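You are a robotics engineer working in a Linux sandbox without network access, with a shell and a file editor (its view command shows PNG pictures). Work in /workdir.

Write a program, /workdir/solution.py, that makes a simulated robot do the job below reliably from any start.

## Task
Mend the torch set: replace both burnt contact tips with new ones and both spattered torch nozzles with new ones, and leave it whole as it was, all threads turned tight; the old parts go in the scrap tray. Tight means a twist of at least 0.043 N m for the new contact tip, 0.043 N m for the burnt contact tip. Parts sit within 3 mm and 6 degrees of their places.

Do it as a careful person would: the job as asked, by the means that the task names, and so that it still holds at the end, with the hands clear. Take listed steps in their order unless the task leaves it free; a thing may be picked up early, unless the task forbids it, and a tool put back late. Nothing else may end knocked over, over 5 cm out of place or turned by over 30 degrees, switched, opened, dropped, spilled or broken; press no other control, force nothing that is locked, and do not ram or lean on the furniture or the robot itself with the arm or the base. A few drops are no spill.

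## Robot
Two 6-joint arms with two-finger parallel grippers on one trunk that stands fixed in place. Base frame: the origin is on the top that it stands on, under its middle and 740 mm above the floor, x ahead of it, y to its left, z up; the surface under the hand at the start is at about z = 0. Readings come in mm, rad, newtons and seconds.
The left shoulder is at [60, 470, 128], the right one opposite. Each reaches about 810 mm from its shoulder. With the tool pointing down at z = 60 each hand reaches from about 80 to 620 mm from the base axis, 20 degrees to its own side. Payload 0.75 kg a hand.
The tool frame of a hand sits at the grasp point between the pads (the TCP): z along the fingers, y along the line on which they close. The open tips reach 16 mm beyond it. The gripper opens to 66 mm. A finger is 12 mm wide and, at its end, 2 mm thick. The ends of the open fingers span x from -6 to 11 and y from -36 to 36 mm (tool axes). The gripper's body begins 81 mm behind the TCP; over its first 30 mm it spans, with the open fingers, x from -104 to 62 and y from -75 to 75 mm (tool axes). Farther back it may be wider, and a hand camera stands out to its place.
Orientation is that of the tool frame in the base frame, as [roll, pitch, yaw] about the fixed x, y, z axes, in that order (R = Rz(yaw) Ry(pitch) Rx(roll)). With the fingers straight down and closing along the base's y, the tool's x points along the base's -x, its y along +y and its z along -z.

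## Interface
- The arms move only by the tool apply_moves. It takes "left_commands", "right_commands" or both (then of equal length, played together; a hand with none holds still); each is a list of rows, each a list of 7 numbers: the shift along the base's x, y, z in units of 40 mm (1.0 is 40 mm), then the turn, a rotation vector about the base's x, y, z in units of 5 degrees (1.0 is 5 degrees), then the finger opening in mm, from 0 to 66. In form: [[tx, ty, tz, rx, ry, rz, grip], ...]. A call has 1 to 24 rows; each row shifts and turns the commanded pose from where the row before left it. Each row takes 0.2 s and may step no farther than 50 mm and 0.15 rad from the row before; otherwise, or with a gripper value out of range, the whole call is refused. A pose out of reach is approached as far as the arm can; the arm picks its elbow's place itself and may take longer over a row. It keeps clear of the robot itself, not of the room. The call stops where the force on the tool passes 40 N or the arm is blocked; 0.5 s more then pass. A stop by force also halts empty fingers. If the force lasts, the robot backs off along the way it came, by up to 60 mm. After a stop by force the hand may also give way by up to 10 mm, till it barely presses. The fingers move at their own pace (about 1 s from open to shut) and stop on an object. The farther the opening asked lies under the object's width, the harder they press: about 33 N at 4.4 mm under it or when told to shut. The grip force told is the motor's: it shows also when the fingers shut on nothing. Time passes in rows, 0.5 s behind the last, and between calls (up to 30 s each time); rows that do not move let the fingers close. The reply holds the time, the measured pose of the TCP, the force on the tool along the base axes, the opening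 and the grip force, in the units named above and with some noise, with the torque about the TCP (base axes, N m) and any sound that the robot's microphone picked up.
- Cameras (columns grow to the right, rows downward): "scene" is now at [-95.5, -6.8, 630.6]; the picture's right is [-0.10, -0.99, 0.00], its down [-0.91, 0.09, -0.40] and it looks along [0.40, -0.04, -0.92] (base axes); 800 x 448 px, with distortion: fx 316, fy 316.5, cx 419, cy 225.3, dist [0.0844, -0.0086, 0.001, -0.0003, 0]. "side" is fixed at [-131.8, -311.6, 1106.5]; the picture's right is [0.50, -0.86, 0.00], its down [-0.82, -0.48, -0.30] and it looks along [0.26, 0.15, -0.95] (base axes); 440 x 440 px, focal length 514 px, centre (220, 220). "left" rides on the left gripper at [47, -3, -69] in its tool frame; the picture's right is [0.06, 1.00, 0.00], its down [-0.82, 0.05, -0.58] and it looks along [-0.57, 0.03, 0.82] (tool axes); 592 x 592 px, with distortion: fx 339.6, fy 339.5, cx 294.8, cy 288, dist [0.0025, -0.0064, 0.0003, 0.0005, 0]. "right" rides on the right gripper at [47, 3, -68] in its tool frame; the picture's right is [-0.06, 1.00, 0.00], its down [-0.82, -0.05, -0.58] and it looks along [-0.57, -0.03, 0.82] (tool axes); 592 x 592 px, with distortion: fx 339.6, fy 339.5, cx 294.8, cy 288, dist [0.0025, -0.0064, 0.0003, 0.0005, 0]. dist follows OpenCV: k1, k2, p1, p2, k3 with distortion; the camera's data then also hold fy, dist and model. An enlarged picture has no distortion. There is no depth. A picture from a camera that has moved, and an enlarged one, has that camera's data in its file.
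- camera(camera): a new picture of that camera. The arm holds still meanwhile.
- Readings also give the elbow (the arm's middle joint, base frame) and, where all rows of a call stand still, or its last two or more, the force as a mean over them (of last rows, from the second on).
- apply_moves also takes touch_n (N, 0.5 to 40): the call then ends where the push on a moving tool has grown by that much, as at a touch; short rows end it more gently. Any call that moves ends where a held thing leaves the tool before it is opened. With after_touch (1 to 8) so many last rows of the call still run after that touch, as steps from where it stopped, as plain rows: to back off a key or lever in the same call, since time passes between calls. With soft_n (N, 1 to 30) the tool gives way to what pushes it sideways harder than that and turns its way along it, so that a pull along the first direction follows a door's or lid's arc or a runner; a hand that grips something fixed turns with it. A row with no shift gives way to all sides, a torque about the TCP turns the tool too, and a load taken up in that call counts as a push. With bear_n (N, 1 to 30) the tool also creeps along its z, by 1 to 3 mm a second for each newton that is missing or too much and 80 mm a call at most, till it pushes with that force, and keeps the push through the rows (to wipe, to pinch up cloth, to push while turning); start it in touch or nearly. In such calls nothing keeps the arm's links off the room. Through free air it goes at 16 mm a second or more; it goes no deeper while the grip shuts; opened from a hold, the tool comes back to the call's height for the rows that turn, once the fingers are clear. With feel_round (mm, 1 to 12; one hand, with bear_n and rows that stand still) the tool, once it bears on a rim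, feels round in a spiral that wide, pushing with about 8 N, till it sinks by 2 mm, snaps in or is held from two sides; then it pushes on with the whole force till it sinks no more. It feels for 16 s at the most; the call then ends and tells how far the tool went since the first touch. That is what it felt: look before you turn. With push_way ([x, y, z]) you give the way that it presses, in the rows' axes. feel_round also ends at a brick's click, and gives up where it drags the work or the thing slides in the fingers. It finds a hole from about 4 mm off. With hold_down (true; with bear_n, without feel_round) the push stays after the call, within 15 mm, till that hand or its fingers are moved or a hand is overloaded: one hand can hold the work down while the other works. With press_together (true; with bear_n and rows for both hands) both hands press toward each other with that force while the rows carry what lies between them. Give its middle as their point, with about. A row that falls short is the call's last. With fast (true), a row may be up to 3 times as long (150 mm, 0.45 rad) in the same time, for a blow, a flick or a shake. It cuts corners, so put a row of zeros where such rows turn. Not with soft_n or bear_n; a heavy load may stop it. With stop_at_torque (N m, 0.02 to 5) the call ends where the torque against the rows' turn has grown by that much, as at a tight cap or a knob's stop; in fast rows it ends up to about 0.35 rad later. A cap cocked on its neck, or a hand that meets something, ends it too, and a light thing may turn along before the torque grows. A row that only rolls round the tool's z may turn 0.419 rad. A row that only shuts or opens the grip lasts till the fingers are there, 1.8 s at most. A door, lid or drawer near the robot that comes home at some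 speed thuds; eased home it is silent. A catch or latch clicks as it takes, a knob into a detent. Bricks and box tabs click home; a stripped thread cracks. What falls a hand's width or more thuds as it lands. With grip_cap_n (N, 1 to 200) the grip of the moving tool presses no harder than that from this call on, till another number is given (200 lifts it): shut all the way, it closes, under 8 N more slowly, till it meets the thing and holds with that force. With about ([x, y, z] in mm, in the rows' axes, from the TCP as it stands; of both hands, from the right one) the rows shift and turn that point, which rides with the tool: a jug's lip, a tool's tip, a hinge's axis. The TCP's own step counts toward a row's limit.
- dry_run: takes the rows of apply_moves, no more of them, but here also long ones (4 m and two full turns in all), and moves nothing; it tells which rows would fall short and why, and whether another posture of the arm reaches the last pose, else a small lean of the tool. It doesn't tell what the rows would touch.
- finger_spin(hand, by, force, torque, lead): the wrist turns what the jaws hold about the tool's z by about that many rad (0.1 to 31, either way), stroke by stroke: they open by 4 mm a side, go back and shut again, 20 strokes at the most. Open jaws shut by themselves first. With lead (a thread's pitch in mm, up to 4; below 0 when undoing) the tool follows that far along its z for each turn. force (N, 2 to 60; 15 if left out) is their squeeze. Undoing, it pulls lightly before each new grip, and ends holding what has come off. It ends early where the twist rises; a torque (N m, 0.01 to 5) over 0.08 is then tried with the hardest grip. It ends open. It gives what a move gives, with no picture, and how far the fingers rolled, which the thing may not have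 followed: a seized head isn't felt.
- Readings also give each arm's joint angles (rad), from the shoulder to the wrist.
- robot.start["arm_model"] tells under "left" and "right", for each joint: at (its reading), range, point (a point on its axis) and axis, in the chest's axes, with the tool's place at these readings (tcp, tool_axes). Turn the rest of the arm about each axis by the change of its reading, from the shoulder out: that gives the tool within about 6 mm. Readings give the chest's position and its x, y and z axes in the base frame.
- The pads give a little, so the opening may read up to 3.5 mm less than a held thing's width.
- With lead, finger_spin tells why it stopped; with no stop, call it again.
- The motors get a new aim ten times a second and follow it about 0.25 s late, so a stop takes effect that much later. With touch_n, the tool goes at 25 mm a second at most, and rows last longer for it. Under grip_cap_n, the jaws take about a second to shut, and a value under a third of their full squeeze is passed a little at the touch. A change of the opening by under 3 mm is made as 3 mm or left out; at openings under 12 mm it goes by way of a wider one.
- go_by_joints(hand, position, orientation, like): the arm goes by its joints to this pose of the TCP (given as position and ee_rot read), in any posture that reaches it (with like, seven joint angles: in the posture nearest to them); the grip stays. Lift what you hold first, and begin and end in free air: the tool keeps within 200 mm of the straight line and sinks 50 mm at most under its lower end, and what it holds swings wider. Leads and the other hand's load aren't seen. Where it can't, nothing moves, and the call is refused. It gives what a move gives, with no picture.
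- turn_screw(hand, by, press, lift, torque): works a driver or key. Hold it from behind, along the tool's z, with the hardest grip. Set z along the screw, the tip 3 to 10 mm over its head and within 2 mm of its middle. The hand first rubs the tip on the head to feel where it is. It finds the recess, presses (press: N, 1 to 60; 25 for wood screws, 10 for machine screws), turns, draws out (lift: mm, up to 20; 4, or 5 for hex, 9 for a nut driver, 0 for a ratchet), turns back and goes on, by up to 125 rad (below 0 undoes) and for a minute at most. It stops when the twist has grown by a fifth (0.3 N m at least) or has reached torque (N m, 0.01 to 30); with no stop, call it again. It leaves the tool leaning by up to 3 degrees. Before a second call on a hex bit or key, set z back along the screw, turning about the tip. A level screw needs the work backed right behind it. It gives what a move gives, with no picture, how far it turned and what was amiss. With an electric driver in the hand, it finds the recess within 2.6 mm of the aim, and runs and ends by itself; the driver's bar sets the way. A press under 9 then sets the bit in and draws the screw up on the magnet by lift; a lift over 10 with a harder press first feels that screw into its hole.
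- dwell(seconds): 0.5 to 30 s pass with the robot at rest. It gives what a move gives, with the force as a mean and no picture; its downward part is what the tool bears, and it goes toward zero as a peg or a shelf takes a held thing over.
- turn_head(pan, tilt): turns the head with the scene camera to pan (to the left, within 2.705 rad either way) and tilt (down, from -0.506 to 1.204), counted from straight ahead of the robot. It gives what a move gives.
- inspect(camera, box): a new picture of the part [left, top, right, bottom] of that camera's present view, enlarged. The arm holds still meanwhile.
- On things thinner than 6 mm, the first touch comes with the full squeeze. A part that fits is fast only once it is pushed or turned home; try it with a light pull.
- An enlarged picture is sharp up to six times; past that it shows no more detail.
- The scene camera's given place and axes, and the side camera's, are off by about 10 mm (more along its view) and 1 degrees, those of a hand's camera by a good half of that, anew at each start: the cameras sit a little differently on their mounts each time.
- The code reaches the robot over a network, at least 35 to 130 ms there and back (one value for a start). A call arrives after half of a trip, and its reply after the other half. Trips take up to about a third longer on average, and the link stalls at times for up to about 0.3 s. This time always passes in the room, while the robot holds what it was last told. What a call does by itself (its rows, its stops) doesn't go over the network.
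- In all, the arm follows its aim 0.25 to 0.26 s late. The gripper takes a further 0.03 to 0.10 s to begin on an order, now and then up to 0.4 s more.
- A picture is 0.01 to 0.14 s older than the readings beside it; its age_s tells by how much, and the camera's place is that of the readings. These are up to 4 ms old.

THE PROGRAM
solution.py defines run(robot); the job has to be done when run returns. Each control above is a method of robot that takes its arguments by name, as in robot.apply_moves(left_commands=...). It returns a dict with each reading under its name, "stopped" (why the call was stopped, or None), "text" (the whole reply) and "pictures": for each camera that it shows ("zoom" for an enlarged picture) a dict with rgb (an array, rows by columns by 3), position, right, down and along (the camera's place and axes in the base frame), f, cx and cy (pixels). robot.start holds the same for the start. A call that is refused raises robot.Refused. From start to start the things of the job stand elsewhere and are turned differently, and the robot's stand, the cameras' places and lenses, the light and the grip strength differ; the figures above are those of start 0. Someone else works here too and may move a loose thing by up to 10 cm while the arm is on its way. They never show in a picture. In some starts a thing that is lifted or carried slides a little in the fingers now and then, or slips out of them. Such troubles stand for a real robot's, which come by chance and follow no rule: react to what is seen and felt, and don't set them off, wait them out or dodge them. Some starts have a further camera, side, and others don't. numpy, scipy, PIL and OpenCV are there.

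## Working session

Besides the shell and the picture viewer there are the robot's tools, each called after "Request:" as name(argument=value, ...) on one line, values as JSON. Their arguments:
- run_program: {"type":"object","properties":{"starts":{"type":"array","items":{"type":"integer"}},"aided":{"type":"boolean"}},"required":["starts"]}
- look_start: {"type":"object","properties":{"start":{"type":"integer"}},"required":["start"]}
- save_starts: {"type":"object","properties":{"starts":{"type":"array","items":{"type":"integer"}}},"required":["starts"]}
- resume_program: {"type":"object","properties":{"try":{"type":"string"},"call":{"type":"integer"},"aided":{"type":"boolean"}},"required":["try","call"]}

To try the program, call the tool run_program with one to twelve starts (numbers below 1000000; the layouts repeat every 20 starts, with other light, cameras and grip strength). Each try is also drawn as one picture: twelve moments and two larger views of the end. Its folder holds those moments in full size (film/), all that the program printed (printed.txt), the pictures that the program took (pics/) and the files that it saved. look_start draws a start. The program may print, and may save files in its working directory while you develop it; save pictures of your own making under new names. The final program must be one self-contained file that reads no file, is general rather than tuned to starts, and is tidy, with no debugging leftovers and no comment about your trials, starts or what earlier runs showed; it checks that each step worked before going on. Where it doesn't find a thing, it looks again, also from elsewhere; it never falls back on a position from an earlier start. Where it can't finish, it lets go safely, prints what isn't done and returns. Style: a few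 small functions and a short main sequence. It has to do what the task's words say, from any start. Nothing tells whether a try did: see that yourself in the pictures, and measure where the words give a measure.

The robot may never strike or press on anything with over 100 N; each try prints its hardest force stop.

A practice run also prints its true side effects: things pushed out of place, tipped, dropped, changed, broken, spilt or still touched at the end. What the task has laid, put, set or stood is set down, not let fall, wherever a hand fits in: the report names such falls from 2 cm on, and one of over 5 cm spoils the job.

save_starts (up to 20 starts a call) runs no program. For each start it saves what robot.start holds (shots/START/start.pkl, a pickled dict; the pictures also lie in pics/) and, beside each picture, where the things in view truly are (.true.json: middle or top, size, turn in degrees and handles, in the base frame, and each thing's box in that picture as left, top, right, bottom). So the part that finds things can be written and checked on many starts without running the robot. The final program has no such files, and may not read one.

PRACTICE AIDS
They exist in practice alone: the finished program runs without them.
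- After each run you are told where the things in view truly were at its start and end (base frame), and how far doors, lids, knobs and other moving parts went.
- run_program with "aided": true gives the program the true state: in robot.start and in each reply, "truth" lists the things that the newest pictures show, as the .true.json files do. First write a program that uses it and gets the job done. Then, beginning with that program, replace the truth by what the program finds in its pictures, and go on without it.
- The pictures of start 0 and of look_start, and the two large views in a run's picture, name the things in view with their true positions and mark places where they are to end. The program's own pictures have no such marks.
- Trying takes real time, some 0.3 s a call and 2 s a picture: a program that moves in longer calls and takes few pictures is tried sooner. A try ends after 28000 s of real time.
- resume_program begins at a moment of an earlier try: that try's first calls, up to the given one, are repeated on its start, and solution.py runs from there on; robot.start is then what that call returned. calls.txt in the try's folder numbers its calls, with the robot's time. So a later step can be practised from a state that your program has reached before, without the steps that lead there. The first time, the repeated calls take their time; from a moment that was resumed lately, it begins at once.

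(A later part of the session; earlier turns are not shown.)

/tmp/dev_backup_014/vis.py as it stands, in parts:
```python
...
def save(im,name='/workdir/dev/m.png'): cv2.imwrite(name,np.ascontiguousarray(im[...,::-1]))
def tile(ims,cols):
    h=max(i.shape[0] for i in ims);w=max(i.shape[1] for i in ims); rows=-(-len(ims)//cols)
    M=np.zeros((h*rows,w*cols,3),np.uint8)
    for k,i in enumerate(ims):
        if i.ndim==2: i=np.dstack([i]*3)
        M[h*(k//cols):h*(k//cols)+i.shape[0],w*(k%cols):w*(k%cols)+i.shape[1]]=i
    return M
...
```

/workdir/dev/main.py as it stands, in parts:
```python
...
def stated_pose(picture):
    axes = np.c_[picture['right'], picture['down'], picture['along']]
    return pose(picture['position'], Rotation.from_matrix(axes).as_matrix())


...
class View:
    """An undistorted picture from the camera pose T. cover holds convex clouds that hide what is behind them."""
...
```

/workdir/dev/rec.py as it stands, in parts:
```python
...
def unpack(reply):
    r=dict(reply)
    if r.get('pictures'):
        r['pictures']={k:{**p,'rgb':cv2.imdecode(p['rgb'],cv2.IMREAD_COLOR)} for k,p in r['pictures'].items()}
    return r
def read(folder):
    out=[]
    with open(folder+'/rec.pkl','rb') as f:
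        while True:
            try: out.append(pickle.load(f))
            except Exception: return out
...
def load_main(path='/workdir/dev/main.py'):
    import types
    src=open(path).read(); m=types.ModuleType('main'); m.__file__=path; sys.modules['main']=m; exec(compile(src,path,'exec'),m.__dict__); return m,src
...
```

Request:
run_program(starts=[6012,6013,6014,6015,6016,6017,6018,6019,6034,6036,6037,6039])

```text
start 6012: the program ran to its end; ended at 948 s after 569 calls; force stops 0; side effects: none; picture: runs/043_start6012/film.png
truly, at the start (base frame, mm): new contact tip middle [100.0, -97.0, 5.0], turned -87.0 degrees; new torch nozzle middle [39.0, -224.0, 13.0], turned 15.0 degrees; new contact tip middle [247.0, -170.0, 5.0], turned -21.0 degrees; new torch nozzle middle [190.0, -192.0, 20.0], turned 124.0 degrees; burnt contact tip middle [197.0, 65.0, 149.0], turned -90.0 degrees; burnt contact tip middle [197.0, -85.0, 149.0], turned -90.0 degrees; spattered torch nozzle middle [197.0, 65.0, 135.0], turned -90.0 degrees; spattered torch nozzle middle [197.0, -85.0, 135.0], turned -90.0 degrees; scrap tray top [134.0, 229.0, 4.0], turned -64.0 degrees; torch neck leaflet middle [423.0, -50.0, 133.0], turned -84.0 degrees; scrap tray middle [134.0, 229.0, 15.0], turned -64.0 degrees
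truly, at the end (base frame, mm): new contact tip middle [197.0, 65.0, 149.0], turned -123.0 degrees; new torch nozzle middle [197.0, -85.0, 135.0], turned -164.0 degrees; new contact tip middle [197.0, -85.0, 149.0], turned -49.0 degrees; new torch nozzle middle [197.0, 65.0, 135.0], turned -127.0 degrees; burnt contact tip middle [182.0, 249.0, 20.0], turned 40.0 degrees; burnt contact tip middle [199.0, 210.0, 20.0], turned 6.0 degrees; spattered torch nozzle middle [119.0, 170.0, 34.0], turned -120.0 degrees; spattered torch nozzle middle [140.0, 230.0, 34.0], turned -120.0 degrees; scrap tray top [134.0, 228.0, 4.0], turned -64.0 degrees; scrap tray middle [134.0, 228.0, 15.0], turned -64.0 degrees; tripod work light middle [149.0, 906.0, -40.0], turned 90.0 degrees

start 6013: the program ran to its end; ended at 994 s after 583 calls; force stops 0; side effects: none; picture: runs/043_start6013/film.png
truly, at the start (base frame, mm): new contact tip middle [32.0, -85.0, 5.0], turned -130.0 degrees; new torch nozzle middle [115.0, -2.0, 13.0], turned -163.0 degrees; new contact tip middle [104.0, -116.0, 5.0], turned 22.0 degrees; new torch nozzle middle [244.0, -253.0, 13.0], turned 81.0 degrees; burnt contact tip middle [197.0, 65.0, 149.0], turned -90.0 degrees; burnt contact tip middle [197.0, -85.0, 149.0], turned -90.0 degrees; spattered torch nozzle middle [197.0, 65.0, 135.0], turned -90.0 degrees; spattered torch nozzle middle [197.0, -85.0, 135.0], turned -90.0 degrees; scrap tray top [244.0, 282.0, 4.0], turned -117.0 degrees; torch neck leaflet middle [507.0, -42.0, 133.0], turned -91.0 degrees; scrap tray middle [244.0, 282.0, 15.0], turned -117.0 degrees
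truly, at the end (base frame, mm): new contact tip middle [197.0, 65.0, 149.0], turned -50.0 degrees; new torch nozzle middle [197.0, -85.0, 135.0], turned -35.0 degrees; new contact tip middle [197.0, -85.0, 149.0], turned -56.0 degrees; new torch nozzle middle [197.0, 65.0, 135.0], turned -130.0 degrees; burnt contact tip middle [189.0, 268.0, 20.0], turned 167.0 degrees; burnt contact tip middle [252.0, 288.0, 20.0], turned 38.0 degrees; spattered torch nozzle middle [270.0, 227.0, 34.0], turned -90.0 degrees; spattered torch nozzle middle [312.0, 306.0, 34.0], turned -123.0 degrees; scrap tray top [244.0, 281.0, 4.0], turned -117.0 degrees; scrap tray middle [244.0, 281.0, 15.0], turned -117.0 degrees; tripod work light middle [149.0, 906.0, -40.0], turned 90.0 degrees

start 6014: the program ran to its end; ended at 1040 s after 684 calls; force stops 0; side effects: none; picture: runs/043_start6014/film.png
truly, at the start (base frame, mm): new contact tip middle [79.0, 23.0, 5.0], turned -30.0 degrees; new torch nozzle middle [183.0, -78.0, 23.0], turned -31.0 degrees; new contact tip middle [18.0, -235.0, 5.0], turned -176.0 degrees; new torch nozzle middle [83.0, -317.0, 27.0], turned 129.0 degrees; burnt contact tip middle [147.0, 15.0, 149.0], turned -90.0 degrees; burnt contact tip middle [147.0, -135.0, 149.0], turned -90.0 degrees; spattered torch nozzle middle [147.0, 15.0, 135.0], turned -90.0 degrees; spattered torch nozzle middle [147.0, -135.0, 135.0], turned -90.0 degrees; scrap tray top [144.0, 269.0, 4.0], turned -70.0 degrees; scrap tray middle [144.0, 269.0, 15.0], turned -70.0 degrees; tripod work light middle [99.0, 856.0, -40.0], turned 90.0 degrees
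truly, at the end (base frame, mm): new contact tip middle [147.0, 15.0, 149.0], turned 34.0 degrees; new torch nozzle middle [147.0, 15.0, 135.0], turned -33.0 degrees; new contact tip middle [147.0, -135.0, 149.0], turned -53.0 degrees; new torch nozzle middle [147.0, -135.0, 135.0], turned -28.0 degrees; burnt contact tip middle [208.0, 244.0, 20.0], turned 36.0 degrees; burnt contact tip middle [107.0, 254.0, 20.0], turned 131.0 degrees; spattered torch nozzle middle [123.0, 214.0, 34.0], turned 31.0 degrees; spattered torch nozzle middle [192.0, 289.0, 34.0], turned 123.0 degrees; scrap tray top [144.0, 269.0, 4.0], turned -70.0 degrees; scrap tray middle [144.0, 269.0, 15.0], turned -70.0 degrees; tripod work light middle [99.0, 856.0, -40.0], turned 90.0 degrees
renew: the right hand does not get to the contact tip

start 6015: the program ran to its end; ended at 1104 s after 691 calls; force stops 0; side effects: none; picture: runs/043_start6015/film.png
truly, at the start (base frame, mm): new contact tip middle [142.0, 44.0, 5.0], turned 131.0 degrees; new torch nozzle middle [225.0, -194.0, 13.0], turned 62.0 degrees; new contact tip middle [58.0, -305.0, 5.0], turned -167.0 degrees; new torch nozzle middle [248.0, -372.0, 13.0], turned -46.0 degrees; burnt contact tip middle [197.0, 65.0, 149.0], turned -90.0 degrees; burnt contact tip middle [197.0, -85.0, 149.0], turned -90.0 degrees; spattered torch nozzle middle [197.0, 65.0, 135.0], turned -90.0 degrees; spattered torch nozzle middle [197.0, -85.0, 135.0], turned -90.0 degrees; scrap tray top [109.0, 251.0, 4.0], turned -97.0 degrees; torch neck leaflet middle [374.0, -10.0, 133.0], turned -85.0 degrees; scrap tray middle [109.0, 251.0, 15.0], turned -97.0 degrees
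truly, at the end (base frame, mm): new contact tip middle [197.0, 65.0, 149.0], turned -138.0 degrees; new torch nozzle middle [197.0, -85.0, 135.0], turned -127.0 degrees; new contact tip middle [197.0, -85.0, 149.0], turned -86.0 degrees; new torch nozzle middle [197.0, 65.0, 135.0], turned -110.0 degrees; burnt contact tip middle [153.0, 205.0, 20.0], turned 159.0 degrees; burnt contact tip middle [63.0, 212.0, 20.0], turned 45.0 degrees; spattered torch nozzle middle [107.0, 208.0, 34.0], turned 0.0 degrees; spattered torch nozzle middle [155.0, 248.0, 34.0], turned -148.0 degrees; scrap tray top [110.0, 250.0, 4.0], turned -97.0 degrees; scrap tray middle [110.0, 250.0, 15.0], turned -97.0 degrees; tripod work light middle [149.0, 906.0, -40.0], turned 90.0 degrees
renew: the left hand does not get to the contact tip
renew: the left arm stopped in row 7 (left hand): the held thing left the tool

start 6016: the program ran to its end; ended at 1006 s after 610 calls; force stops 0; side effects: none; picture: runs/043_start6016/film.png
truly, at the start (base frame, mm): new contact tip middle [216.0, -358.0, 5.0], turned -51.0 degrees; new torch nozzle middle [9.0, -96.0, 13.0], turned 101.0 degrees; new contact tip middle [48.0, -82.0, 5.0], turned 136.0 degrees; new torch nozzle middle [115.0, -136.0, 22.0], turned 114.0 degrees; burnt contact tip middle [147.0, 15.0, 149.0], turned -90.0 degrees; burnt contact tip middle [147.0, -135.0, 149.0], turned -90.0 degrees; spattered torch nozzle middle [147.0, 15.0, 135.0], turned -90.0 degrees; spattered torch nozzle middle [147.0, -135.0, 135.0], turned -90.0 degrees; scrap tray top [25.0, 247.0, 4.0], turned -85.0 degrees; torch neck leaflet middle [394.0, -161.0, 133.0], turned -75.0 degrees; tripod work light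 middle [99.0, 856.0, -40.0], turned 90.0 degrees
truly, at the end (base frame, mm): new contact tip middle [147.0, -135.0, 149.0], turned 174.0 degrees; new torch nozzle middle [147.0, -135.0, 135.0], turned -151.0 degrees; new contact tip middle [147.0, 15.0, 149.0], turned -10.0 degrees; new torch nozzle middle [147.0, 15.0, 135.0], turned -45.0 degrees; burnt contact tip middle [33.0, 201.0, 20.0], turned 12.0 degrees; burnt contact tip middle [-21.0, 286.0, 20.0], turned -24.0 degrees; spattered torch nozzle middle [-13.0, 196.0, 34.0], turned -120.0 degrees; spattered torch nozzle middle [73.0, 252.0, 34.0], turned -30.0 degrees; scrap tray top [25.0, 247.0, 4.0], turned -85.0 degrees; tripod work light middle [99.0, 856.0, -40.0], turned 90.0 degrees; torch neck leaflet middle [394.0, -161.0, 133.0], turned -75.0 degrees

start 6017: the program ran to its end; ended at 1043 s after 637 calls; force stops 0; side effects: none; picture: runs/043_start6017/film.png
truly, at the start (base frame, mm): new contact tip middle [66.0, -136.0, 5.0], turned 166.0 degrees; new torch nozzle middle [161.0, -86.0, 23.0], turned -73.0 degrees; new contact tip middle [36.0, -212.0, 5.0], turned 82.0 degrees; new torch nozzle middle [87.0, -70.0, 17.0], turned -123.0 degrees; burnt contact tip middle [147.0, 15.0, 149.0], turned -90.0 degrees; burnt contact tip middle [147.0, -135.0, 149.0], turned -90.0 degrees; spattered torch nozzle middle [147.0, 15.0, 135.0], turned -90.0 degrees; spattered torch nozzle middle [147.0, -135.0, 135.0], turned -90.0 degrees; scrap tray top [139.0, 227.0, 4.0], turned -128.0 degrees; tripod work light middle [99.0, 856.0, -40.0], turned 90.0 degrees
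truly, at the end (base frame, mm): new contact tip middle [147.0, 15.0, 149.0], turned -143.0 degrees; new torch nozzle middle [147.0, -135.0, 135.0], turned 17.0 degrees; new contact tip middle [147.0, -135.0, 149.0], turned -41.0 degrees; new torch nozzle middle [147.0, 15.0, 135.0], turned 58.0 degrees; burnt contact tip middle [180.0, 203.0, 20.0], turned 40.0 degrees; burnt contact tip middle [207.0, 239.0, 20.0], turned 13.0 degrees; spattered torch nozzle middle [155.0, 168.0, 34.0], turned 31.0 degrees; spattered torch nozzle middle [146.0, 230.0, 34.0], turned -3.0 degrees; scrap tray top [139.0, 226.0, 4.0], turned -128.0 degrees; scrap tray middle [139.0, 226.0, 15.0], turned -128.0 degrees; tripod work light middle [99.0, 856.0, -40.0], turned 90.0 degrees

start 6018: the program ran to its end; ended at 988 s after 612 calls; force stops 0; side effects: none; picture: runs/043_start6018/film.png
truly, at the start (base frame, mm): new contact tip middle [58.0, -144.0, 5.0], turned -147.0 degrees; new torch nozzle middle [219.0, -172.0, 12.0], turned -154.0 degrees; new contact tip middle [244.0, -226.0, 5.0], turned 163.0 degrees; new torch nozzle middle [178.0, -9.0, 23.0], turned 179.0 degrees; burnt contact tip middle [197.0, 65.0, 149.0], turned -90.0 degrees; burnt contact tip middle [197.0, -85.0, 149.0], turned -90.0 degrees; spattered torch nozzle middle [197.0, 65.0, 135.0], turned -90.0 degrees; spattered torch nozzle middle [197.0, -85.0, 135.0], turned -90.0 degrees; scrap tray top [118.0, 243.0, 4.0], turned -59.0 degrees; torch neck leaflet middle [448.0, -78.0, 133.0], turned -101.0 degrees; scrap tray middle [118.0, 243.0, 15.0], turned -59.0 degrees
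truly, at the end (base frame, mm): new contact tip middle [197.0, 65.0, 149.0], turned -55.0 degrees; new torch nozzle middle [197.0, -85.0, 135.0], turned -135.0 degrees; new contact tip middle [197.0, -85.0, 149.0], turned -179.0 degrees; new torch nozzle middle [197.0, 65.0, 135.0], turned 55.0 degrees; burnt contact tip middle [83.0, 218.0, 20.0], turned 134.0 degrees; burnt contact tip middle [188.0, 228.0, 20.0], turned 38.0 degrees; spattered torch nozzle middle [108.0, 183.0, 34.0], turned -119.0 degrees; spattered torch nozzle middle [124.0, 242.0, 34.0], turned -26.0 degrees; scrap tray top [118.0, 242.0, 4.0], turned -59.0 degrees; tripod work light middle [149.0, 906.0, -40.0], turned 90.0 degrees; scrap tray middle [118.0, 242.0, 15.0], turned -59.0 degrees
renew: the contact tip is no longer where it was

start 6019: the program ran to its end; ended at 1139 s after 692 calls; force stops 0; side effects: none; picture: runs/043_start6019/film.png
truly, at the start (base frame, mm): new contact tip middle [206.0, -350.0, 5.0], turned 17.0 degrees; new torch nozzle middle [142.0, -58.0, 23.0], turned -50.0 degrees; new contact tip middle [165.0, -197.0, 5.0], turned -91.0 degrees; new torch nozzle middle [122.0, -170.0, 23.0], turned -2.0 degrees; burnt contact tip middle [147.0, 15.0, 149.0], turned -90.0 degrees; burnt contact tip middle [147.0, -135.0, 149.0], turned -90.0 degrees; spattered torch nozzle middle [147.0, 15.0, 135.0], turned -90.0 degrees; spattered torch nozzle middle [147.0, -135.0, 135.0], turned -90.0 degrees; scrap tray top [106.0, 256.0, 4.0], turned -79.0 degrees; scrap tray middle [106.0, 256.0, 15.0], turned -79.0 degrees; tripod work light middle [99.0, 856.0, -40.0], turned 90.0 degrees
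truly, at the end (base frame, mm): new contact tip middle [147.0, -135.0, 149.0], turned 168.0 degrees; new torch nozzle middle [147.0, -135.0, 135.0], turned -54.0 degrees; new contact tip middle [147.0, 15.0, 149.0], turned -111.0 degrees; new torch nozzle middle [147.0, 15.0, 135.0], turned -146.0 degrees; burnt contact tip middle [165.0, 225.0, 20.0], turned -23.0 degrees; burnt contact tip middle [68.0, 251.0, 20.0], turned 95.0 degrees; spattered torch nozzle middle [76.0, 206.0, 34.0], turned -120.0 degrees; spattered torch nozzle middle [157.0, 271.0, 34.0], turned 121.0 degrees; scrap tray top [106.0, 256.0, 4.0], turned -79.0 degrees; scrap tray middle [106.0, 256.0, 15.0], turned -79.0 degrees; tripod work light middle [99.0, 856.0, -40.0], turned 90.0 degrees
renew: the right arm stopped in row 7 (right hand): the held thing left the tool

start 6034: the program ran to its end; ended at 1066 s after 631 calls; force stops 0; side effects: none; picture: runs/043_start6034/film.png
truly, at the start (base frame, mm): new contact tip middle [79.0, 23.0, 5.0], turned -30.0 degrees; new torch nozzle middle [183.0, -78.0, 23.0], turned -31.0 degrees; new contact tip middle [18.0, -235.0, 5.0], turned -176.0 degrees; new torch nozzle middle [83.0, -317.0, 27.0], turned 129.0 degrees; burnt contact tip middle [147.0, 15.0, 149.0], turned -90.0 degrees; burnt contact tip middle [147.0, -135.0, 149.0], turned -90.0 degrees; spattered torch nozzle middle [147.0, 15.0, 135.0], turned -90.0 degrees; spattered torch nozzle middle [147.0, -135.0, 135.0], turned -90.0 degrees; scrap tray top [144.0, 269.0, 4.0], turned -70.0 degrees; scrap tray middle [144.0, 269.0, 15.0], turned -70.0 degrees; tripod work light middle [99.0, 856.0, -40.0], turned 90.0 degrees
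truly, at the end (base frame, mm): new contact tip middle [147.0, 15.0, 149.0], turned -13.0 degrees; new torch nozzle middle [147.0, 15.0, 135.0], turned -31.0 degrees; new contact tip middle [147.0, -135.0, 149.0], turned -61.0 degrees; new torch nozzle middle [147.0, -135.0, 135.0], turned -29.0 degrees; burnt contact tip middle [191.0, 286.0, 20.0], turned -168.0 degrees; burnt contact tip middle [208.0, 245.0, 20.0], turned 9.0 degrees; spattered torch nozzle middle [121.0, 212.0, 34.0], turned 30.0 degrees; spattered torch nozzle middle [150.0, 270.0, 34.0], turned -120.0 degrees; scrap tray top [144.0, 269.0, 4.0], turned -70.0 degrees; scrap tray middle [144.0, 269.0, 15.0], turned -70.0 degrees; tripod work light middle [99.0, 856.0, -40.0], turned 90.0 degrees

start 6036: the program ran to its end; ended at 13 s after 16 calls; force stops 0; side effects: none; picture: runs/043_start6036/film.png
truly, at the start (base frame, mm): new contact tip middle [216.0, -358.0, 5.0], turned -51.0 degrees; new torch nozzle middle [9.0, -96.0, 13.0], turned 101.0 degrees; new contact tip middle [48.0, -82.0, 5.0], turned 136.0 degrees; new torch nozzle middle [115.0, -136.0, 22.0], turned 113.0 degrees; burnt contact tip middle [147.0, 15.0, 149.0], turned -90.0 degrees; burnt contact tip middle [147.0, -135.0, 149.0], turned -90.0 degrees; spattered torch nozzle middle [147.0, 15.0, 135.0], turned -90.0 degrees; spattered torch nozzle middle [147.0, -135.0, 135.0], turned -90.0 degrees; scrap tray top [25.0, 247.0, 4.0], turned -85.0 degrees; torch neck leaflet middle [394.0, -162.0, 133.0], turned -75.0 degrees; tripod work light middle [99.0, 856.0, -40.0], turned 90.0 degrees
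truly, at the end (base frame, mm): new contact tip middle [216.0, -358.0, 5.0], turned -51.0 degrees; new torch nozzle middle [9.0, -96.0, 13.0], turned 101.0 degrees; new contact tip middle [48.0, -82.0, 5.0], turned 136.0 degrees; new torch nozzle middle [115.0, -136.0, 22.0], turned 113.0 degrees; burnt contact tip middle [147.0, 15.0, 149.0], turned -90.0 degrees; burnt contact tip middle [147.0, -135.0, 149.0], turned -90.0 degrees; spattered torch nozzle middle [147.0, 15.0, 135.0], turned -90.0 degrees; spattered torch nozzle middle [147.0, -135.0, 135.0], turned -90.0 degrees; scrap tray top [25.0, 247.0, 4.0], turned -85.0 degrees; torch neck leaflet middle [394.0, -162.0, 133.0], turned -75.0 degrees; tripod work light middle [99.0, 856.0, -40.0], turned 90.0 degrees
prepare: the table is not in sight
prepare: the table is not in sight
prepare: the table is not in sight
prepare: the table is not in sight
prepare: the table is not in sight
prepare: the table is not in sight
Not done: scrap the right nozzle.
Not done: scrap the left nozzle.
Not done: scrap the right contact tip.
Not done: scrap the left contact tip.
Not done: renew the right contact tip.
Not done: renew the left contact tip.
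Not done: renew the right nozzle.
Not done: renew the left nozzle.

start 6037: the program ran to its end; ended at 987 s after 594 calls; force stops 0; side effects: none; picture: runs/043_start6037/film.png
truly, at the start (base frame, mm): new contact tip middle [66.0, -136.0, 5.0], turned 166.0 degrees; new torch nozzle middle [161.0, -86.0, 23.0], turned -73.0 degrees; new contact tip middle [36.0, -212.0, 5.0], turned 82.0 degrees; new torch nozzle middle [87.0, -70.0, 17.0], turned -123.0 degrees; burnt contact tip middle [147.0, 15.0, 149.0], turned -90.0 degrees; burnt contact tip middle [147.0, -135.0, 149.0], turned -90.0 degrees; spattered torch nozzle middle [147.0, 15.0, 135.0], turned -90.0 degrees; spattered torch nozzle middle [147.0, -135.0, 135.0], turned -90.0 degrees; scrap tray top [139.0, 227.0, 4.0], turned -128.0 degrees; torch neck leaflet middle [418.0, 37.0, 133.0], turned -99.0 degrees; tripod work light middle [99.0, 856.0, -40.0], turned 90.0 degrees; scrap tray middle [139.0, 227.0, 15.0], turned -128.0 degrees
truly, at the end (base frame, mm): new contact tip middle [147.0, 15.0, 149.0], turned -107.0 degrees; new torch nozzle middle [147.0, 15.0, 135.0], turned 77.0 degrees; new contact tip middle [147.0, -135.0, 149.0], turned -106.0 degrees; new torch nozzle middle [147.0, -135.0, 135.0], turned -46.0 degrees; burnt contact tip middle [117.0, 194.0, 20.0], turned 40.0 degrees; burnt contact tip middle [209.0, 238.0, 20.0], turned 6.0 degrees; spattered torch nozzle middle [153.0, 170.0, 34.0], turned 32.0 degrees; spattered torch nozzle middle [147.0, 230.0, 34.0], turned -119.0 degrees; scrap tray top [139.0, 227.0, 4.0], turned -128.0 degrees; tripod work light middle [99.0, 856.0, -40.0], turned 90.0 degrees; scrap tray middle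 [139.0, 227.0, 15.0], turned -128.0 degrees

start 6039: the program ran to its end; ended at 1045 s after 628 calls; force stops 0; side effects: none; picture: runs/043_start6039/film.png
truly, at the start (base frame, mm): new contact tip middle [206.0, -350.0, 5.0], turned 17.0 degrees; new torch nozzle middle [142.0, -58.0, 23.0], turned -50.0 degrees; new contact tip middle [165.0, -197.0, 5.0], turned -91.0 degrees; new torch nozzle middle [122.0, -170.0, 23.0], turned -2.0 degrees; burnt contact tip middle [147.0, 15.0, 149.0], turned -90.0 degrees; burnt contact tip middle [147.0, -135.0, 149.0], turned -90.0 degrees; spattered torch nozzle middle [147.0, 15.0, 135.0], turned -90.0 degrees; spattered torch nozzle middle [147.0, -135.0, 135.0], turned -90.0 degrees; scrap tray top [106.0, 256.0, 4.0], turned -79.0 degrees; scrap tray middle [106.0, 256.0, 15.0], turned -79.0 degrees; tripod work light middle [99.0, 856.0, -40.0], turned 90.0 degrees
truly, at the end (base frame, mm): new contact tip middle [147.0, -135.0, 149.0], turned -174.0 degrees; new torch nozzle middle [147.0, 15.0, 135.0], turned 141.0 degrees; new contact tip middle [147.0, 15.0, 149.0], turned -82.0 degrees; new torch nozzle middle [147.0, -135.0, 135.0], turned -77.0 degrees; burnt contact tip middle [114.0, 257.0, 20.0], turned 127.0 degrees; burnt contact tip middle [66.0, 248.0, 20.0], turned 97.0 degrees; spattered torch nozzle middle [75.0, 204.0, 34.0], turned -119.0 degrees; spattered torch nozzle middle [155.0, 268.0, 34.0], turned 121.0 degrees; scrap tray top [106.0, 256.0, 4.0], turned -79.0 degrees; scrap tray middle [106.0, 256.0, 15.0], turned -79.0 degrees; tripod work light middle [99.0, 856.0, -40.0], turned 90.0 degrees
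```

```bash
cd /workdir/dev; ls ../runs/043_start6036/pics | head -20; python3 - <<'EOF'
import rec,numpy as np,cv2
from vis import save,tile
m,_=rec.load_main()
ims=[]
for run in('043_start6036','043_start6016'):
    R=rec.read('/workdir/runs/'+run)
    r=next(rec.unpack(r) for nm,k,r in R if nm=='camera'); p=r['pictures']['scene']; v=m.View(p,m.stated_pose(p))
    ims+=[p['rgb'],np.uint8(255*np.dstack([v.tints[m.COPPER],v.tints[m.GREEN],v.tints[m.TEAL]]))]
    rgb=cv2.GaussianBlur(v.rgb,(0,0),3)
    for uv in((300,100),(250,250),(560,260),(450,120),(400,400)):
        r_,g,b=rgb[uv[1],uv[0]]; L=r_+g+b+30; print(run,uv,rgb[uv[1],uv[0]],round((r_-g)/L,3),round((b-g)/L,3))
save(tile([cv2.resize(i,(600,336)) for i in ims],2))
EOF
```

```text
000_left.json
000_left.png
000_right.json
000_right.png
000_scene.json
000_scene.png
000_side.json
000_side.png
006_scene.json
006_scene.png
008_scene.json
008_scene.png
010_scene.json
010_scene.png
012_scene.json
012_scene.png
014_scene.json
014_scene.png
016_scene.json
016_scene.png
043_start6036 (300, 100) [94.17 73.58 49.49] 0.083 -0.097
043_start6036 (250, 250) [84.64 48.93 21.72] 0.193 -0.147
043_start6036 (560, 260) [243.99 172.91 132.57] 0.123 -0.07
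043_start6036 (450, 120) [253.71 184.97 142.57] 0.112 -0.069
043_start6036 (400, 400) [109.63  76.14  65.62] 0.119 -0.037
043_start6016 (300, 100) [ 85.82 105.    90.88] -0.062 -0.045
043_start6016 (250, 250) [175.3  145.37  66.23] 0.072 -0.19
043_start6016 (560, 260) [219.79 222.71 213.11] -0.004 -0.014
043_start6016 (450, 120) [238.52 241.11 232.38] -0.003 -0.012
043_start6016 (400, 400) [109.04 118.15 129.11] -0.024 0.028
```

View /workdir/dev/m.png

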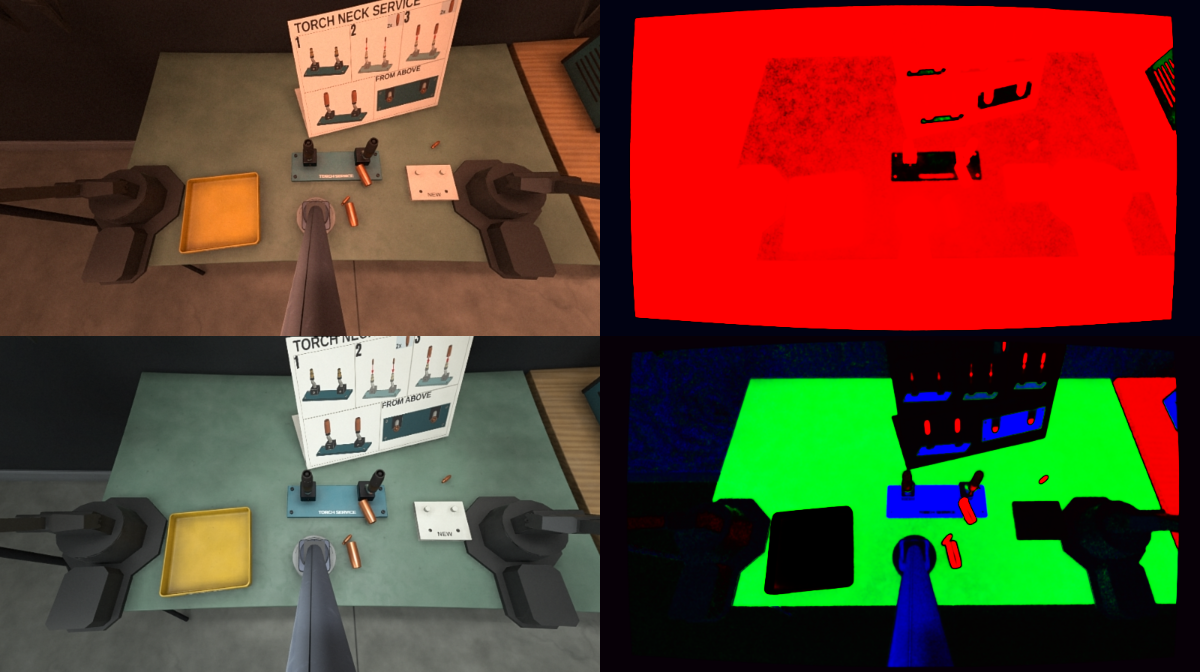

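```bash
cd /workdir/dev; python3 - <<'EOF'
import cv2,numpy as np,glob
from vis import save,tile
ims=[cv2.resize(cv2.imread(f'/workdir/runs/{r}/pics/000_{c}.png')[...,::-1],(300,260)) if glob.glob(f'/workdir/runs/{r}/pics/000_{c}.png') else np.zeros((260,300,3),np.uint8) for r in('043_start6036','043_start6016') for c in('scene','side','left','right')]
save(tile(ims,4))
out={}
for f in glob.glob('/workdir/runs/*/pics/000_scene.png')+glob.glob('/workdir/shots/*/pics/*_scene.png'):
    s=f.split('/')[3].split('start')[-1]
    if s in out: continue
    row=[]
    for c in('scene','left','right'):
        im=cv2.imread(f.replace('scene',c))
        if im is None: row+=[np.nan]*3; continue
        b,g,r=im.reshape(-1,3).mean(0); row+=[np.log(r/g),np.log(b/g),g]
    out[s]=row
print(len(out)); ks=list(out); A=np.array([out[k] for k in ks])
np.set_printoptions(precision=2,suppress=True,linewidth=200)
print(np.nanpercentile(A,[0,1,5,50,95,99,100],axis=0))
for j in(0,1,2):
    o=np.argsort(A[:,j]); print([(ks[i],round(A[i,j],2)) for i in [*o[:4],*o[-4:]]])
EOF
ls /workdir/shots | wc -l
```

```text
192
[[ -0.13  -0.35  69.73  -0.19  -0.21  49.35  -0.17  -0.2   50.31]
 [ -0.1   -0.17  76.04  -0.15  -0.19  51.83  -0.15  -0.16  59.38]
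 [ -0.09  -0.16  81.07  -0.13  -0.16  54.72  -0.13  -0.14  64.6 ]
 [ -0.04  -0.11  95.41  -0.07  -0.09  63.99  -0.07  -0.1   79.71]
 [  0.01  -0.07 113.6   -0.    -0.05  98.9   -0.01  -0.05 103.31]
 [  0.06  -0.05 115.93   0.02  -0.01 111.91   0.01  -0.03 108.37]
 [  0.36  -0.03 124.03   0.04   0.01 127.71   0.02  -0.02 119.73]]
[('6008', np.float64(-0.13)), ('114', np.float64(-0.13)), ('60', np.float64(-0.1)), ('73', np.float64(-0.1)), ('90', np.float64(0.04)), ('4035', np.float64(0.06)), ('4029', np.float64(0.08)), ('6036', np.float64(0.36))]
[('6036', np.float64(-0.35)), ('309', np.float64(-0.18)), ('90', np.float64(-0.17)), ('77019', np.float64(-0.17)), ('4026', np.float64(-0.05)), ('5059', np.float64(-0.05)), ('144', np.float64(-0.05)), ('137', np.float64(-0.03))]
[('49', np.float64(69.73)), ('6036', np.float64(72.32)), ('6019', np.float64(76.41)), ('5059', np.float64(78.66)), ('6018', np.float64(115.2)), ('4030', np.float64(115.75)), ('116', np.float64(117.73)), ('6017', np.float64(124.03))]
20
```

View /workdir/dev/m.png

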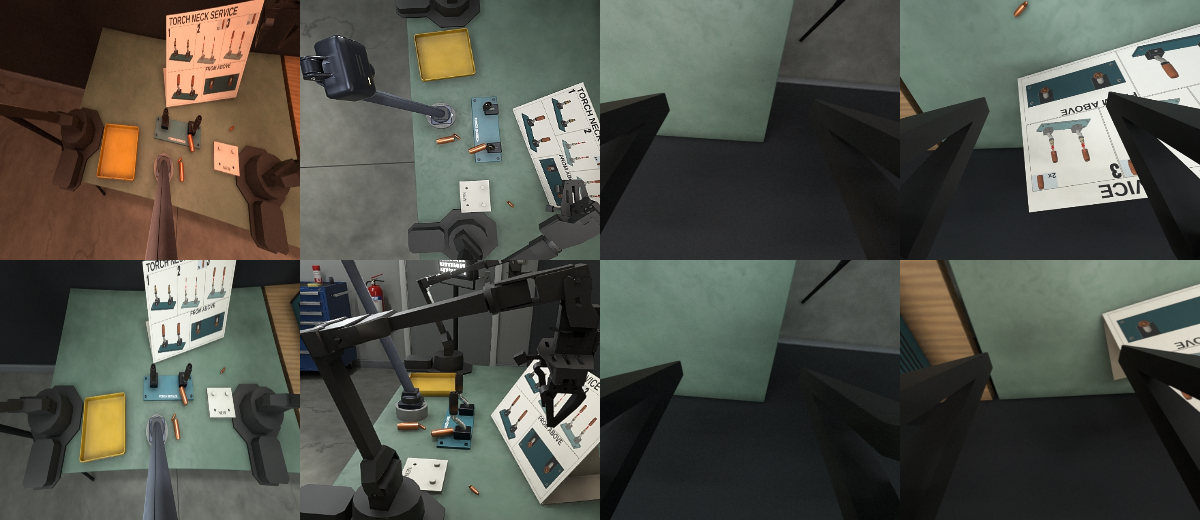

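Request:
save_starts(starts=[100000,100001,100002,100003,100004,100005,100006,100007,100008,100009,100010,100011,100012,100013,100014,100015,100016,100017,100018,100019])

```text
shots/100000: start.pkl, pics/000_scene.true.json, pics/000_right.true.json, pics/000_left.true.json, pics/000_side.true.json
shots/100001: start.pkl, pics/000_scene.true.json, pics/000_right.true.json, pics/000_left.true.json, pics/000_side.true.json
shots/100002: start.pkl, pics/000_scene.true.json, pics/000_right.true.json, pics/000_left.true.json, pics/000_side.true.json
shots/100003: start.pkl, pics/000_scene.true.json, pics/000_right.true.json, pics/000_left.true.json, pics/000_side.true.json
shots/100004: start.pkl, pics/000_scene.true.json, pics/000_right.true.json, pics/000_left.true.json, pics/000_side.true.json
shots/100005: start.pkl, pics/000_scene.true.json, pics/000_right.true.json, pics/000_left.true.json, pics/000_side.true.json
shots/100006: start.pkl, pics/000_scene.true.json, pics/000_right.true.json, pics/000_left.true.json, pics/000_side.true.json
shots/100007: start.pkl, pics/000_scene.true.json, pics/000_right.true.json, pics/000_left.true.json, pics/000_side.true.json
shots/100008: start.pkl, pics/000_scene.true.json, pics/000_right.true.json, pics/000_left.true.json, pics/000_side.true.json
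shots/100009: start.pkl, pics/000_scene.true.json, pics/000_right.true.json, pics/000_left.true.json, pics/000_side.true.json
shots/100010: start.pkl, pics/000_scene.true.json, pics/000_right.true.json, pics/000_left.true.json, pics/000_side.true.json
shots/100011: start.pkl, pics/000_scene.true.json, pics/000_right.true.json, pics/000_left.true.json, pics/000_side.true.json
shots/100012: start.pkl, pics/000_scene.true.json, pics/000_right.true.json, pics/000_left.true.json, pics/000_side.true.json
shots/100013: start.pkl, pics/000_scene.true.json, pics/000_right.true.json, pics/000_left.true.json, pics/000_side.true.json
shots/100014: start.pkl, pics/000_scene.true.json, pics/000_right.true.json, pics/000_left.true.json, pics/000_side.true.json
shots/100015: start.pkl, pics/000_scene.true.json, pics/000_right.true.json, pics/000_left.true.json, pics/000_side.true.json
shots/100016: start.pkl, pics/000_scene.true.json, pics/000_right.true.json, pics/000_left.true.json, pics/000_side.true.json
shots/100017: start.pkl, pics/000_scene.true.json, pics/000_right.true.json, pics/000_left.true.json, pics/000_side.true.json
shots/100018: start.pkl, pics/000_scene.true.json, pics/000_right.true.json, pics/000_left.true.json, pics/000_side.true.json
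shots/100019: start.pkl, pics/000_scene.true.json, pics/000_right.true.json, pics/000_left.true.json, pics/000_side.true.json
```

```bash
ls /workdir/shots/100000 /workdir/shots/100000/pics; du -sh /workdir/shots/100000; cat /workdir/runs/043_start6036/pics/000_scene.json
```

```text
/workdir/shots/100000:
pics
start.pkl

/workdir/shots/100000/pics:
000_left.json
000_left.png
000_left.true.json
000_right.json
000_right.png
000_right.true.json
000_scene.json
000_scene.png
000_scene.true.json
000_side.json
000_side.png
000_side.true.json
5.3M	/workdir/shots/100000
{"position": [-99.6, 10.9, 628.1], "right": [0.1777, -0.9841, 0.0], "down": [-0.9172, -0.1656, -0.3624], "along": [0.3566, 0.0644, -0.932], "f": 307.7, "cx": 419.0, "cy": 225.3, "fy": 308.2, "dist": [0.0844, -0.0086, 0.001, -0.0003, 0], "model": "radial", "age_s": 0.047}
```

Request:
save_starts(starts=[200,201,202,203,204,205,206,207,208,209,210,211,212,213,214,215,216,217,218,219])

```text
shots/200: start.pkl, pics/000_scene.true.json, pics/000_right.true.json, pics/000_left.true.json, pics/000_side.true.json
shots/201: start.pkl, pics/000_scene.true.json, pics/000_right.true.json, pics/000_left.true.json, pics/000_side.true.json
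shots/202: start.pkl, pics/000_scene.true.json, pics/000_right.true.json, pics/000_left.true.json, pics/000_side.true.json
shots/203: start.pkl, pics/000_scene.true.json, pics/000_right.true.json, pics/000_left.true.json, pics/000_side.true.json
shots/204: start.pkl, pics/000_scene.true.json, pics/000_right.true.json, pics/000_left.true.json, pics/000_side.true.json
shots/205: start.pkl, pics/000_scene.true.json, pics/000_right.true.json, pics/000_left.true.json, pics/000_side.true.json
shots/206: start.pkl, pics/000_scene.true.json, pics/000_right.true.json, pics/000_left.true.json, pics/000_side.true.json
shots/207: start.pkl, pics/000_scene.true.json, pics/000_right.true.json, pics/000_left.true.json, pics/000_side.true.json
shots/208: start.pkl, pics/000_scene.true.json, pics/000_right.true.json, pics/000_left.true.json, pics/000_side.true.json
shots/209: start.pkl, pics/000_scene.true.json, pics/000_right.true.json, pics/000_left.true.json, pics/000_side.true.json
shots/210: start.pkl, pics/000_scene.true.json, pics/000_right.true.json, pics/000_left.true.json, pics/000_side.true.json
shots/211: start.pkl, pics/000_scene.true.json, pics/000_right.true.json, pics/000_left.true.json, pics/000_side.true.json
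shots/212: start.pkl, pics/000_scene.true.json, pics/000_right.true.json, pics/000_left.true.json, pics/000_side.true.json
shots/213: start.pkl, pics/000_scene.true.json, pics/000_right.true.json, pics/000_left.true.json, pics/000_side.true.json
shots/214: start.pkl, pics/000_scene.true.json, pics/000_right.true.json, pics/000_left.true.json, pics/000_side.true.json
shots/215: start.pkl, pics/000_scene.true.json, pics/000_right.true.json, pics/000_left.true.json, pics/000_side.true.json
shots/216: start.pkl, pics/000_scene.true.json, pics/000_right.true.json, pics/000_left.true.json, pics/000_side.true.json
shots/217: start.pkl, pics/000_scene.true.json, pics/000_right.true.json, pics/000_left.true.json, pics/000_side.true.json
shots/218: start.pkl, pics/000_scene.true.json, pics/000_right.true.json, pics/000_left.true.json, pics/000_side.true.json
shots/219: start.pkl, pics/000_scene.true.json, pics/000_right.true.json, pics/000_left.true.json, pics/000_side.true.json
```

Request:
save_starts(starts=[220,221,222,223,224,225,226,227,228,229,230,231,232,233,234,235,236,237,238,239])

```text
shots/220: start.pkl, pics/000_scene.true.json, pics/000_right.true.json, pics/000_left.true.json, pics/000_side.true.json
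shots/221: start.pkl, pics/000_scene.true.json, pics/000_right.true.json, pics/000_left.true.json, pics/000_side.true.json
shots/222: start.pkl, pics/000_scene.true.json, pics/000_right.true.json, pics/000_left.true.json, pics/000_side.true.json
shots/223: start.pkl, pics/000_scene.true.json, pics/000_right.true.json, pics/000_left.true.json, pics/000_side.true.json
shots/224: start.pkl, pics/000_scene.true.json, pics/000_right.true.json, pics/000_left.true.json, pics/000_side.true.json
shots/225: start.pkl, pics/000_scene.true.json, pics/000_right.true.json, pics/000_left.true.json, pics/000_side.true.json
shots/226: start.pkl, pics/000_scene.true.json, pics/000_right.true.json, pics/000_left.true.json, pics/000_side.true.json
shots/227: start.pkl, pics/000_scene.true.json, pics/000_right.true.json, pics/000_left.true.json, pics/000_side.true.json
shots/228: start.pkl, pics/000_scene.true.json, pics/000_right.true.json, pics/000_left.true.json, pics/000_side.true.json
shots/229: start.pkl, pics/000_scene.true.json, pics/000_right.true.json, pics/000_left.true.json, pics/000_side.true.json
shots/230: start.pkl, pics/000_scene.true.json, pics/000_right.true.json, pics/000_left.true.json, pics/000_side.true.json
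shots/231: start.pkl, pics/000_scene.true.json, pics/000_right.true.json, pics/000_left.true.json, pics/000_side.true.json
shots/232: start.pkl, pics/000_scene.true.json, pics/000_right.true.json, pics/000_left.true.json, pics/000_side.true.json
shots/233: start.pkl, pics/000_scene.true.json, pics/000_right.true.json, pics/000_left.true.json, pics/000_side.true.json
shots/234: start.pkl, pics/000_scene.true.json, pics/000_right.true.json, pics/000_left.true.json, pics/000_side.true.json
shots/235: start.pkl, pics/000_scene.true.json, pics/000_right.true.json, pics/000_left.true.json, pics/000_side.true.json
shots/236: start.pkl, pics/000_scene.true.json, pics/000_right.true.json, pics/000_left.true.json, pics/000_side.true.json
shots/237: start.pkl, pics/000_scene.true.json, pics/000_right.true.json, pics/000_left.true.json, pics/000_side.true.json
shots/238: start.pkl, pics/000_scene.true.json, pics/000_right.true.json, pics/000_left.true.json, pics/000_side.true.json
shots/239: start.pkl, pics/000_scene.true.json, pics/000_right.true.json, pics/000_left.true.json, pics/000_side.true.json
```

Request:
save_starts(starts=[240,241,242,243,244,245,246,247,248,249,250,251,252,253,254,255,256,257,258,259])

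```text
shots/240: start.pkl, pics/000_scene.true.json, pics/000_right.true.json, pics/000_left.true.json, pics/000_side.true.json
shots/241: start.pkl, pics/000_scene.true.json, pics/000_right.true.json, pics/000_left.true.json, pics/000_side.true.json
shots/242: start.pkl, pics/000_scene.true.json, pics/000_right.true.json, pics/000_left.true.json, pics/000_side.true.json
shots/243: start.pkl, pics/000_scene.true.json, pics/000_right.true.json, pics/000_left.true.json, pics/000_side.true.json
shots/244: start.pkl, pics/000_scene.true.json, pics/000_right.true.json, pics/000_left.true.json, pics/000_side.true.json
shots/245: start.pkl, pics/000_scene.true.json, pics/000_right.true.json, pics/000_left.true.json, pics/000_side.true.json
shots/246: start.pkl, pics/000_scene.true.json, pics/000_right.true.json, pics/000_left.true.json, pics/000_side.true.json
shots/247: start.pkl, pics/000_scene.true.json, pics/000_right.true.json, pics/000_left.true.json, pics/000_side.true.json
shots/248: start.pkl, pics/000_scene.true.json, pics/000_right.true.json, pics/000_left.true.json, pics/000_side.true.json
shots/249: start.pkl, pics/000_scene.true.json, pics/000_right.true.json, pics/000_left.true.json, pics/000_side.true.json
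shots/250: start.pkl, pics/000_scene.true.json, pics/000_right.true.json, pics/000_left.true.json, pics/000_side.true.json
shots/251: start.pkl, pics/000_scene.true.json, pics/000_right.true.json, pics/000_left.true.json, pics/000_side.true.json
shots/252: start.pkl, pics/000_scene.true.json, pics/000_right.true.json, pics/000_left.true.json, pics/000_side.true.json
shots/253: start.pkl, pics/000_scene.true.json, pics/000_right.true.json, pics/000_left.true.json, pics/000_side.true.json
shots/254: start.pkl, pics/000_scene.true.json, pics/000_right.true.json, pics/000_left.true.json, pics/000_side.true.json
shots/255: start.pkl, pics/000_scene.true.json, pics/000_right.true.json, pics/000_left.true.json, pics/000_side.true.json
shots/256: start.pkl, pics/000_scene.true.json, pics/000_right.true.json, pics/000_left.true.json, pics/000_side.true.json
shots/257: start.pkl, pics/000_scene.true.json, pics/000_right.true.json, pics/000_left.true.json, pics/000_side.true.json
shots/258: start.pkl, pics/000_scene.true.json, pics/000_right.true.json, pics/000_left.true.json, pics/000_side.true.json
shots/259: start.pkl, pics/000_scene.true.json, pics/000_right.true.json, pics/000_left.true.json, pics/000_side.true.json
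```

Request:
save_starts(starts=[260,261,262,263,264,265,266,267,268,269,270,271,272,273,274,275,276,277,278,279])

```text
shots/260: start.pkl, pics/000_scene.true.json, pics/000_right.true.json, pics/000_left.true.json, pics/000_side.true.json
shots/261: start.pkl, pics/000_scene.true.json, pics/000_right.true.json, pics/000_left.true.json, pics/000_side.true.json
shots/262: start.pkl, pics/000_scene.true.json, pics/000_right.true.json, pics/000_left.true.json, pics/000_side.true.json
shots/263: start.pkl, pics/000_scene.true.json, pics/000_right.true.json, pics/000_left.true.json, pics/000_side.true.json
shots/264: start.pkl, pics/000_scene.true.json, pics/000_right.true.json, pics/000_left.true.json, pics/000_side.true.json
shots/265: start.pkl, pics/000_scene.true.json, pics/000_right.true.json, pics/000_left.true.json, pics/000_side.true.json
shots/266: start.pkl, pics/000_scene.true.json, pics/000_right.true.json, pics/000_left.true.json, pics/000_side.true.json
shots/267: start.pkl, pics/000_scene.true.json, pics/000_right.true.json, pics/000_left.true.json, pics/000_side.true.json
shots/268: start.pkl, pics/000_scene.true.json, pics/000_right.true.json, pics/000_left.true.json, pics/000_side.true.json
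shots/269: start.pkl, pics/000_scene.true.json, pics/000_right.true.json, pics/000_left.true.json, pics/000_side.true.json
shots/270: start.pkl, pics/000_scene.true.json, pics/000_right.true.json, pics/000_left.true.json, pics/000_side.true.json
shots/271: start.pkl, pics/000_scene.true.json, pics/000_right.true.json, pics/000_left.true.json, pics/000_side.true.json
shots/272: start.pkl, pics/000_scene.true.json, pics/000_right.true.json, pics/000_left.true.json, pics/000_side.true.json
shots/273: start.pkl, pics/000_scene.true.json, pics/000_right.true.json, pics/000_left.true.json, pics/000_side.true.json
shots/274: start.pkl, pics/000_scene.true.json, pics/000_right.true.json, pics/000_left.true.json, pics/000_side.true.json
shots/275: start.pkl, pics/000_scene.true.json, pics/000_right.true.json, pics/000_left.true.json, pics/000_side.true.json
shots/276: start.pkl, pics/000_scene.true.json, pics/000_right.true.json, pics/000_left.true.json, pics/000_side.true.json
shots/277: start.pkl, pics/000_scene.true.json, pics/000_right.true.json, pics/000_left.true.json, pics/000_side.true.json
shots/278: start.pkl, pics/000_scene.true.json, pics/000_right.true.json, pics/000_left.true.json, pics/000_side.true.json
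shots/279: start.pkl, pics/000_scene.true.json, pics/000_right.true.json, pics/000_left.true.json, pics/000_side.true.json
```

Request:
save_starts(starts=[280,281,282,283,284,285,286,287,288,289,290,291,292,293,294,295,296,297,298,299])

```text
shots/280: start.pkl, pics/000_scene.true.json, pics/000_right.true.json, pics/000_left.true.json, pics/000_side.true.json
shots/281: start.pkl, pics/000_scene.true.json, pics/000_right.true.json, pics/000_left.true.json, pics/000_side.true.json
shots/282: start.pkl, pics/000_scene.true.json, pics/000_right.true.json, pics/000_left.true.json, pics/000_side.true.json
shots/283: start.pkl, pics/000_scene.true.json, pics/000_right.true.json, pics/000_left.true.json, pics/000_side.true.json
shots/284: start.pkl, pics/000_scene.true.json, pics/000_right.true.json, pics/000_left.true.json, pics/000_side.true.json
shots/285: start.pkl, pics/000_scene.true.json, pics/000_right.true.json, pics/000_left.true.json, pics/000_side.true.json
shots/286: start.pkl, pics/000_scene.true.json, pics/000_right.true.json, pics/000_left.true.json, pics/000_side.true.json
shots/287: start.pkl, pics/000_scene.true.json, pics/000_right.true.json, pics/000_left.true.json, pics/000_side.true.json
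shots/288: start.pkl, pics/000_scene.true.json, pics/000_right.true.json, pics/000_left.true.json, pics/000_side.true.json
shots/289: start.pkl, pics/000_scene.true.json, pics/000_right.true.json, pics/000_left.true.json, pics/000_side.true.json
shots/290: start.pkl, pics/000_scene.true.json, pics/000_right.true.json, pics/000_left.true.json, pics/000_side.true.json
shots/291: start.pkl, pics/000_scene.true.json, pics/000_right.true.json, pics/000_left.true.json, pics/000_side.true.json
shots/292: start.pkl, pics/000_scene.true.json, pics/000_right.true.json, pics/000_left.true.json, pics/000_side.true.json
shots/293: start.pkl, pics/000_scene.true.json, pics/000_right.true.json, pics/000_left.true.json, pics/000_side.true.json
shots/294: start.pkl, pics/000_scene.true.json, pics/000_right.true.json, pics/000_left.true.json, pics/000_side.true.json
shots/295: start.pkl, pics/000_scene.true.json, pics/000_right.true.json, pics/000_left.true.json, pics/000_side.true.json
shots/296: start.pkl, pics/000_scene.true.json, pics/000_right.true.json, pics/000_left.true.json, pics/000_side.true.json
shots/297: start.pkl, pics/000_scene.true.json, pics/000_right.true.json, pics/000_left.true.json, pics/000_side.true.json
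shots/298: start.pkl, pics/000_scene.true.json, pics/000_right.true.json, pics/000_left.true.json, pics/000_side.true.json
shots/299: start.pkl, pics/000_scene.true.json, pics/000_right.true.json, pics/000_left.true.json, pics/000_side.true.json
```

Request:
save_starts(starts=[400,401,402,403,404,405,406,407,408,409,410,411,412,413,414,415,416,417,418,419])

```text
shots/400: start.pkl, pics/000_scene.true.json, pics/000_right.true.json, pics/000_left.true.json, pics/000_side.true.json
shots/401: start.pkl, pics/000_scene.true.json, pics/000_right.true.json, pics/000_left.true.json, pics/000_side.true.json
shots/402: start.pkl, pics/000_scene.true.json, pics/000_right.true.json, pics/000_left.true.json, pics/000_side.true.json
shots/403: start.pkl, pics/000_scene.true.json, pics/000_right.true.json, pics/000_left.true.json, pics/000_side.true.json
shots/404: start.pkl, pics/000_scene.true.json, pics/000_right.true.json, pics/000_left.true.json, pics/000_side.true.json
shots/405: start.pkl, pics/000_scene.true.json, pics/000_right.true.json, pics/000_left.true.json, pics/000_side.true.json
shots/406: start.pkl, pics/000_scene.true.json, pics/000_right.true.json, pics/000_left.true.json, pics/000_side.true.json
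shots/407: start.pkl, pics/000_scene.true.json, pics/000_right.true.json, pics/000_left.true.json, pics/000_side.true.json
shots/408: start.pkl, pics/000_scene.true.json, pics/000_right.true.json, pics/000_left.true.json, pics/000_side.true.json
shots/409: start.pkl, pics/000_scene.true.json, pics/000_right.true.json, pics/000_left.true.json, pics/000_side.true.json
shots/410: start.pkl, pics/000_scene.true.json, pics/000_right.true.json, pics/000_left.true.json, pics/000_side.true.json
shots/411: start.pkl, pics/000_scene.true.json, pics/000_right.true.json, pics/000_left.true.json, pics/000_side.true.json
shots/412: start.pkl, pics/000_scene.true.json, pics/000_right.true.json, pics/000_left.true.json, pics/000_side.true.json
shots/413: start.pkl, pics/000_scene.true.json, pics/000_right.true.json, pics/000_left.true.json, pics/000_side.true.json
shots/414: start.pkl, pics/000_scene.true.json, pics/000_right.true.json, pics/000_left.true.json, pics/000_side.true.json
shots/415: start.pkl, pics/000_scene.true.json, pics/000_right.true.json, pics/000_left.true.json, pics/000_side.true.json
shots/416: start.pkl, pics/000_scene.true.json, pics/000_right.true.json, pics/000_left.true.json, pics/000_side.true.json
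shots/417: start.pkl, pics/000_scene.true.json, pics/000_right.true.json, pics/000_left.true.json, pics/000_side.true.json
shots/418: start.pkl, pics/000_scene.true.json, pics/000_right.true.json, pics/000_left.true.json, pics/000_side.true.json
shots/419: start.pkl, pics/000_scene.true.json, pics/000_right.true.json, pics/000_left.true.json, pics/000_side.true.json
```

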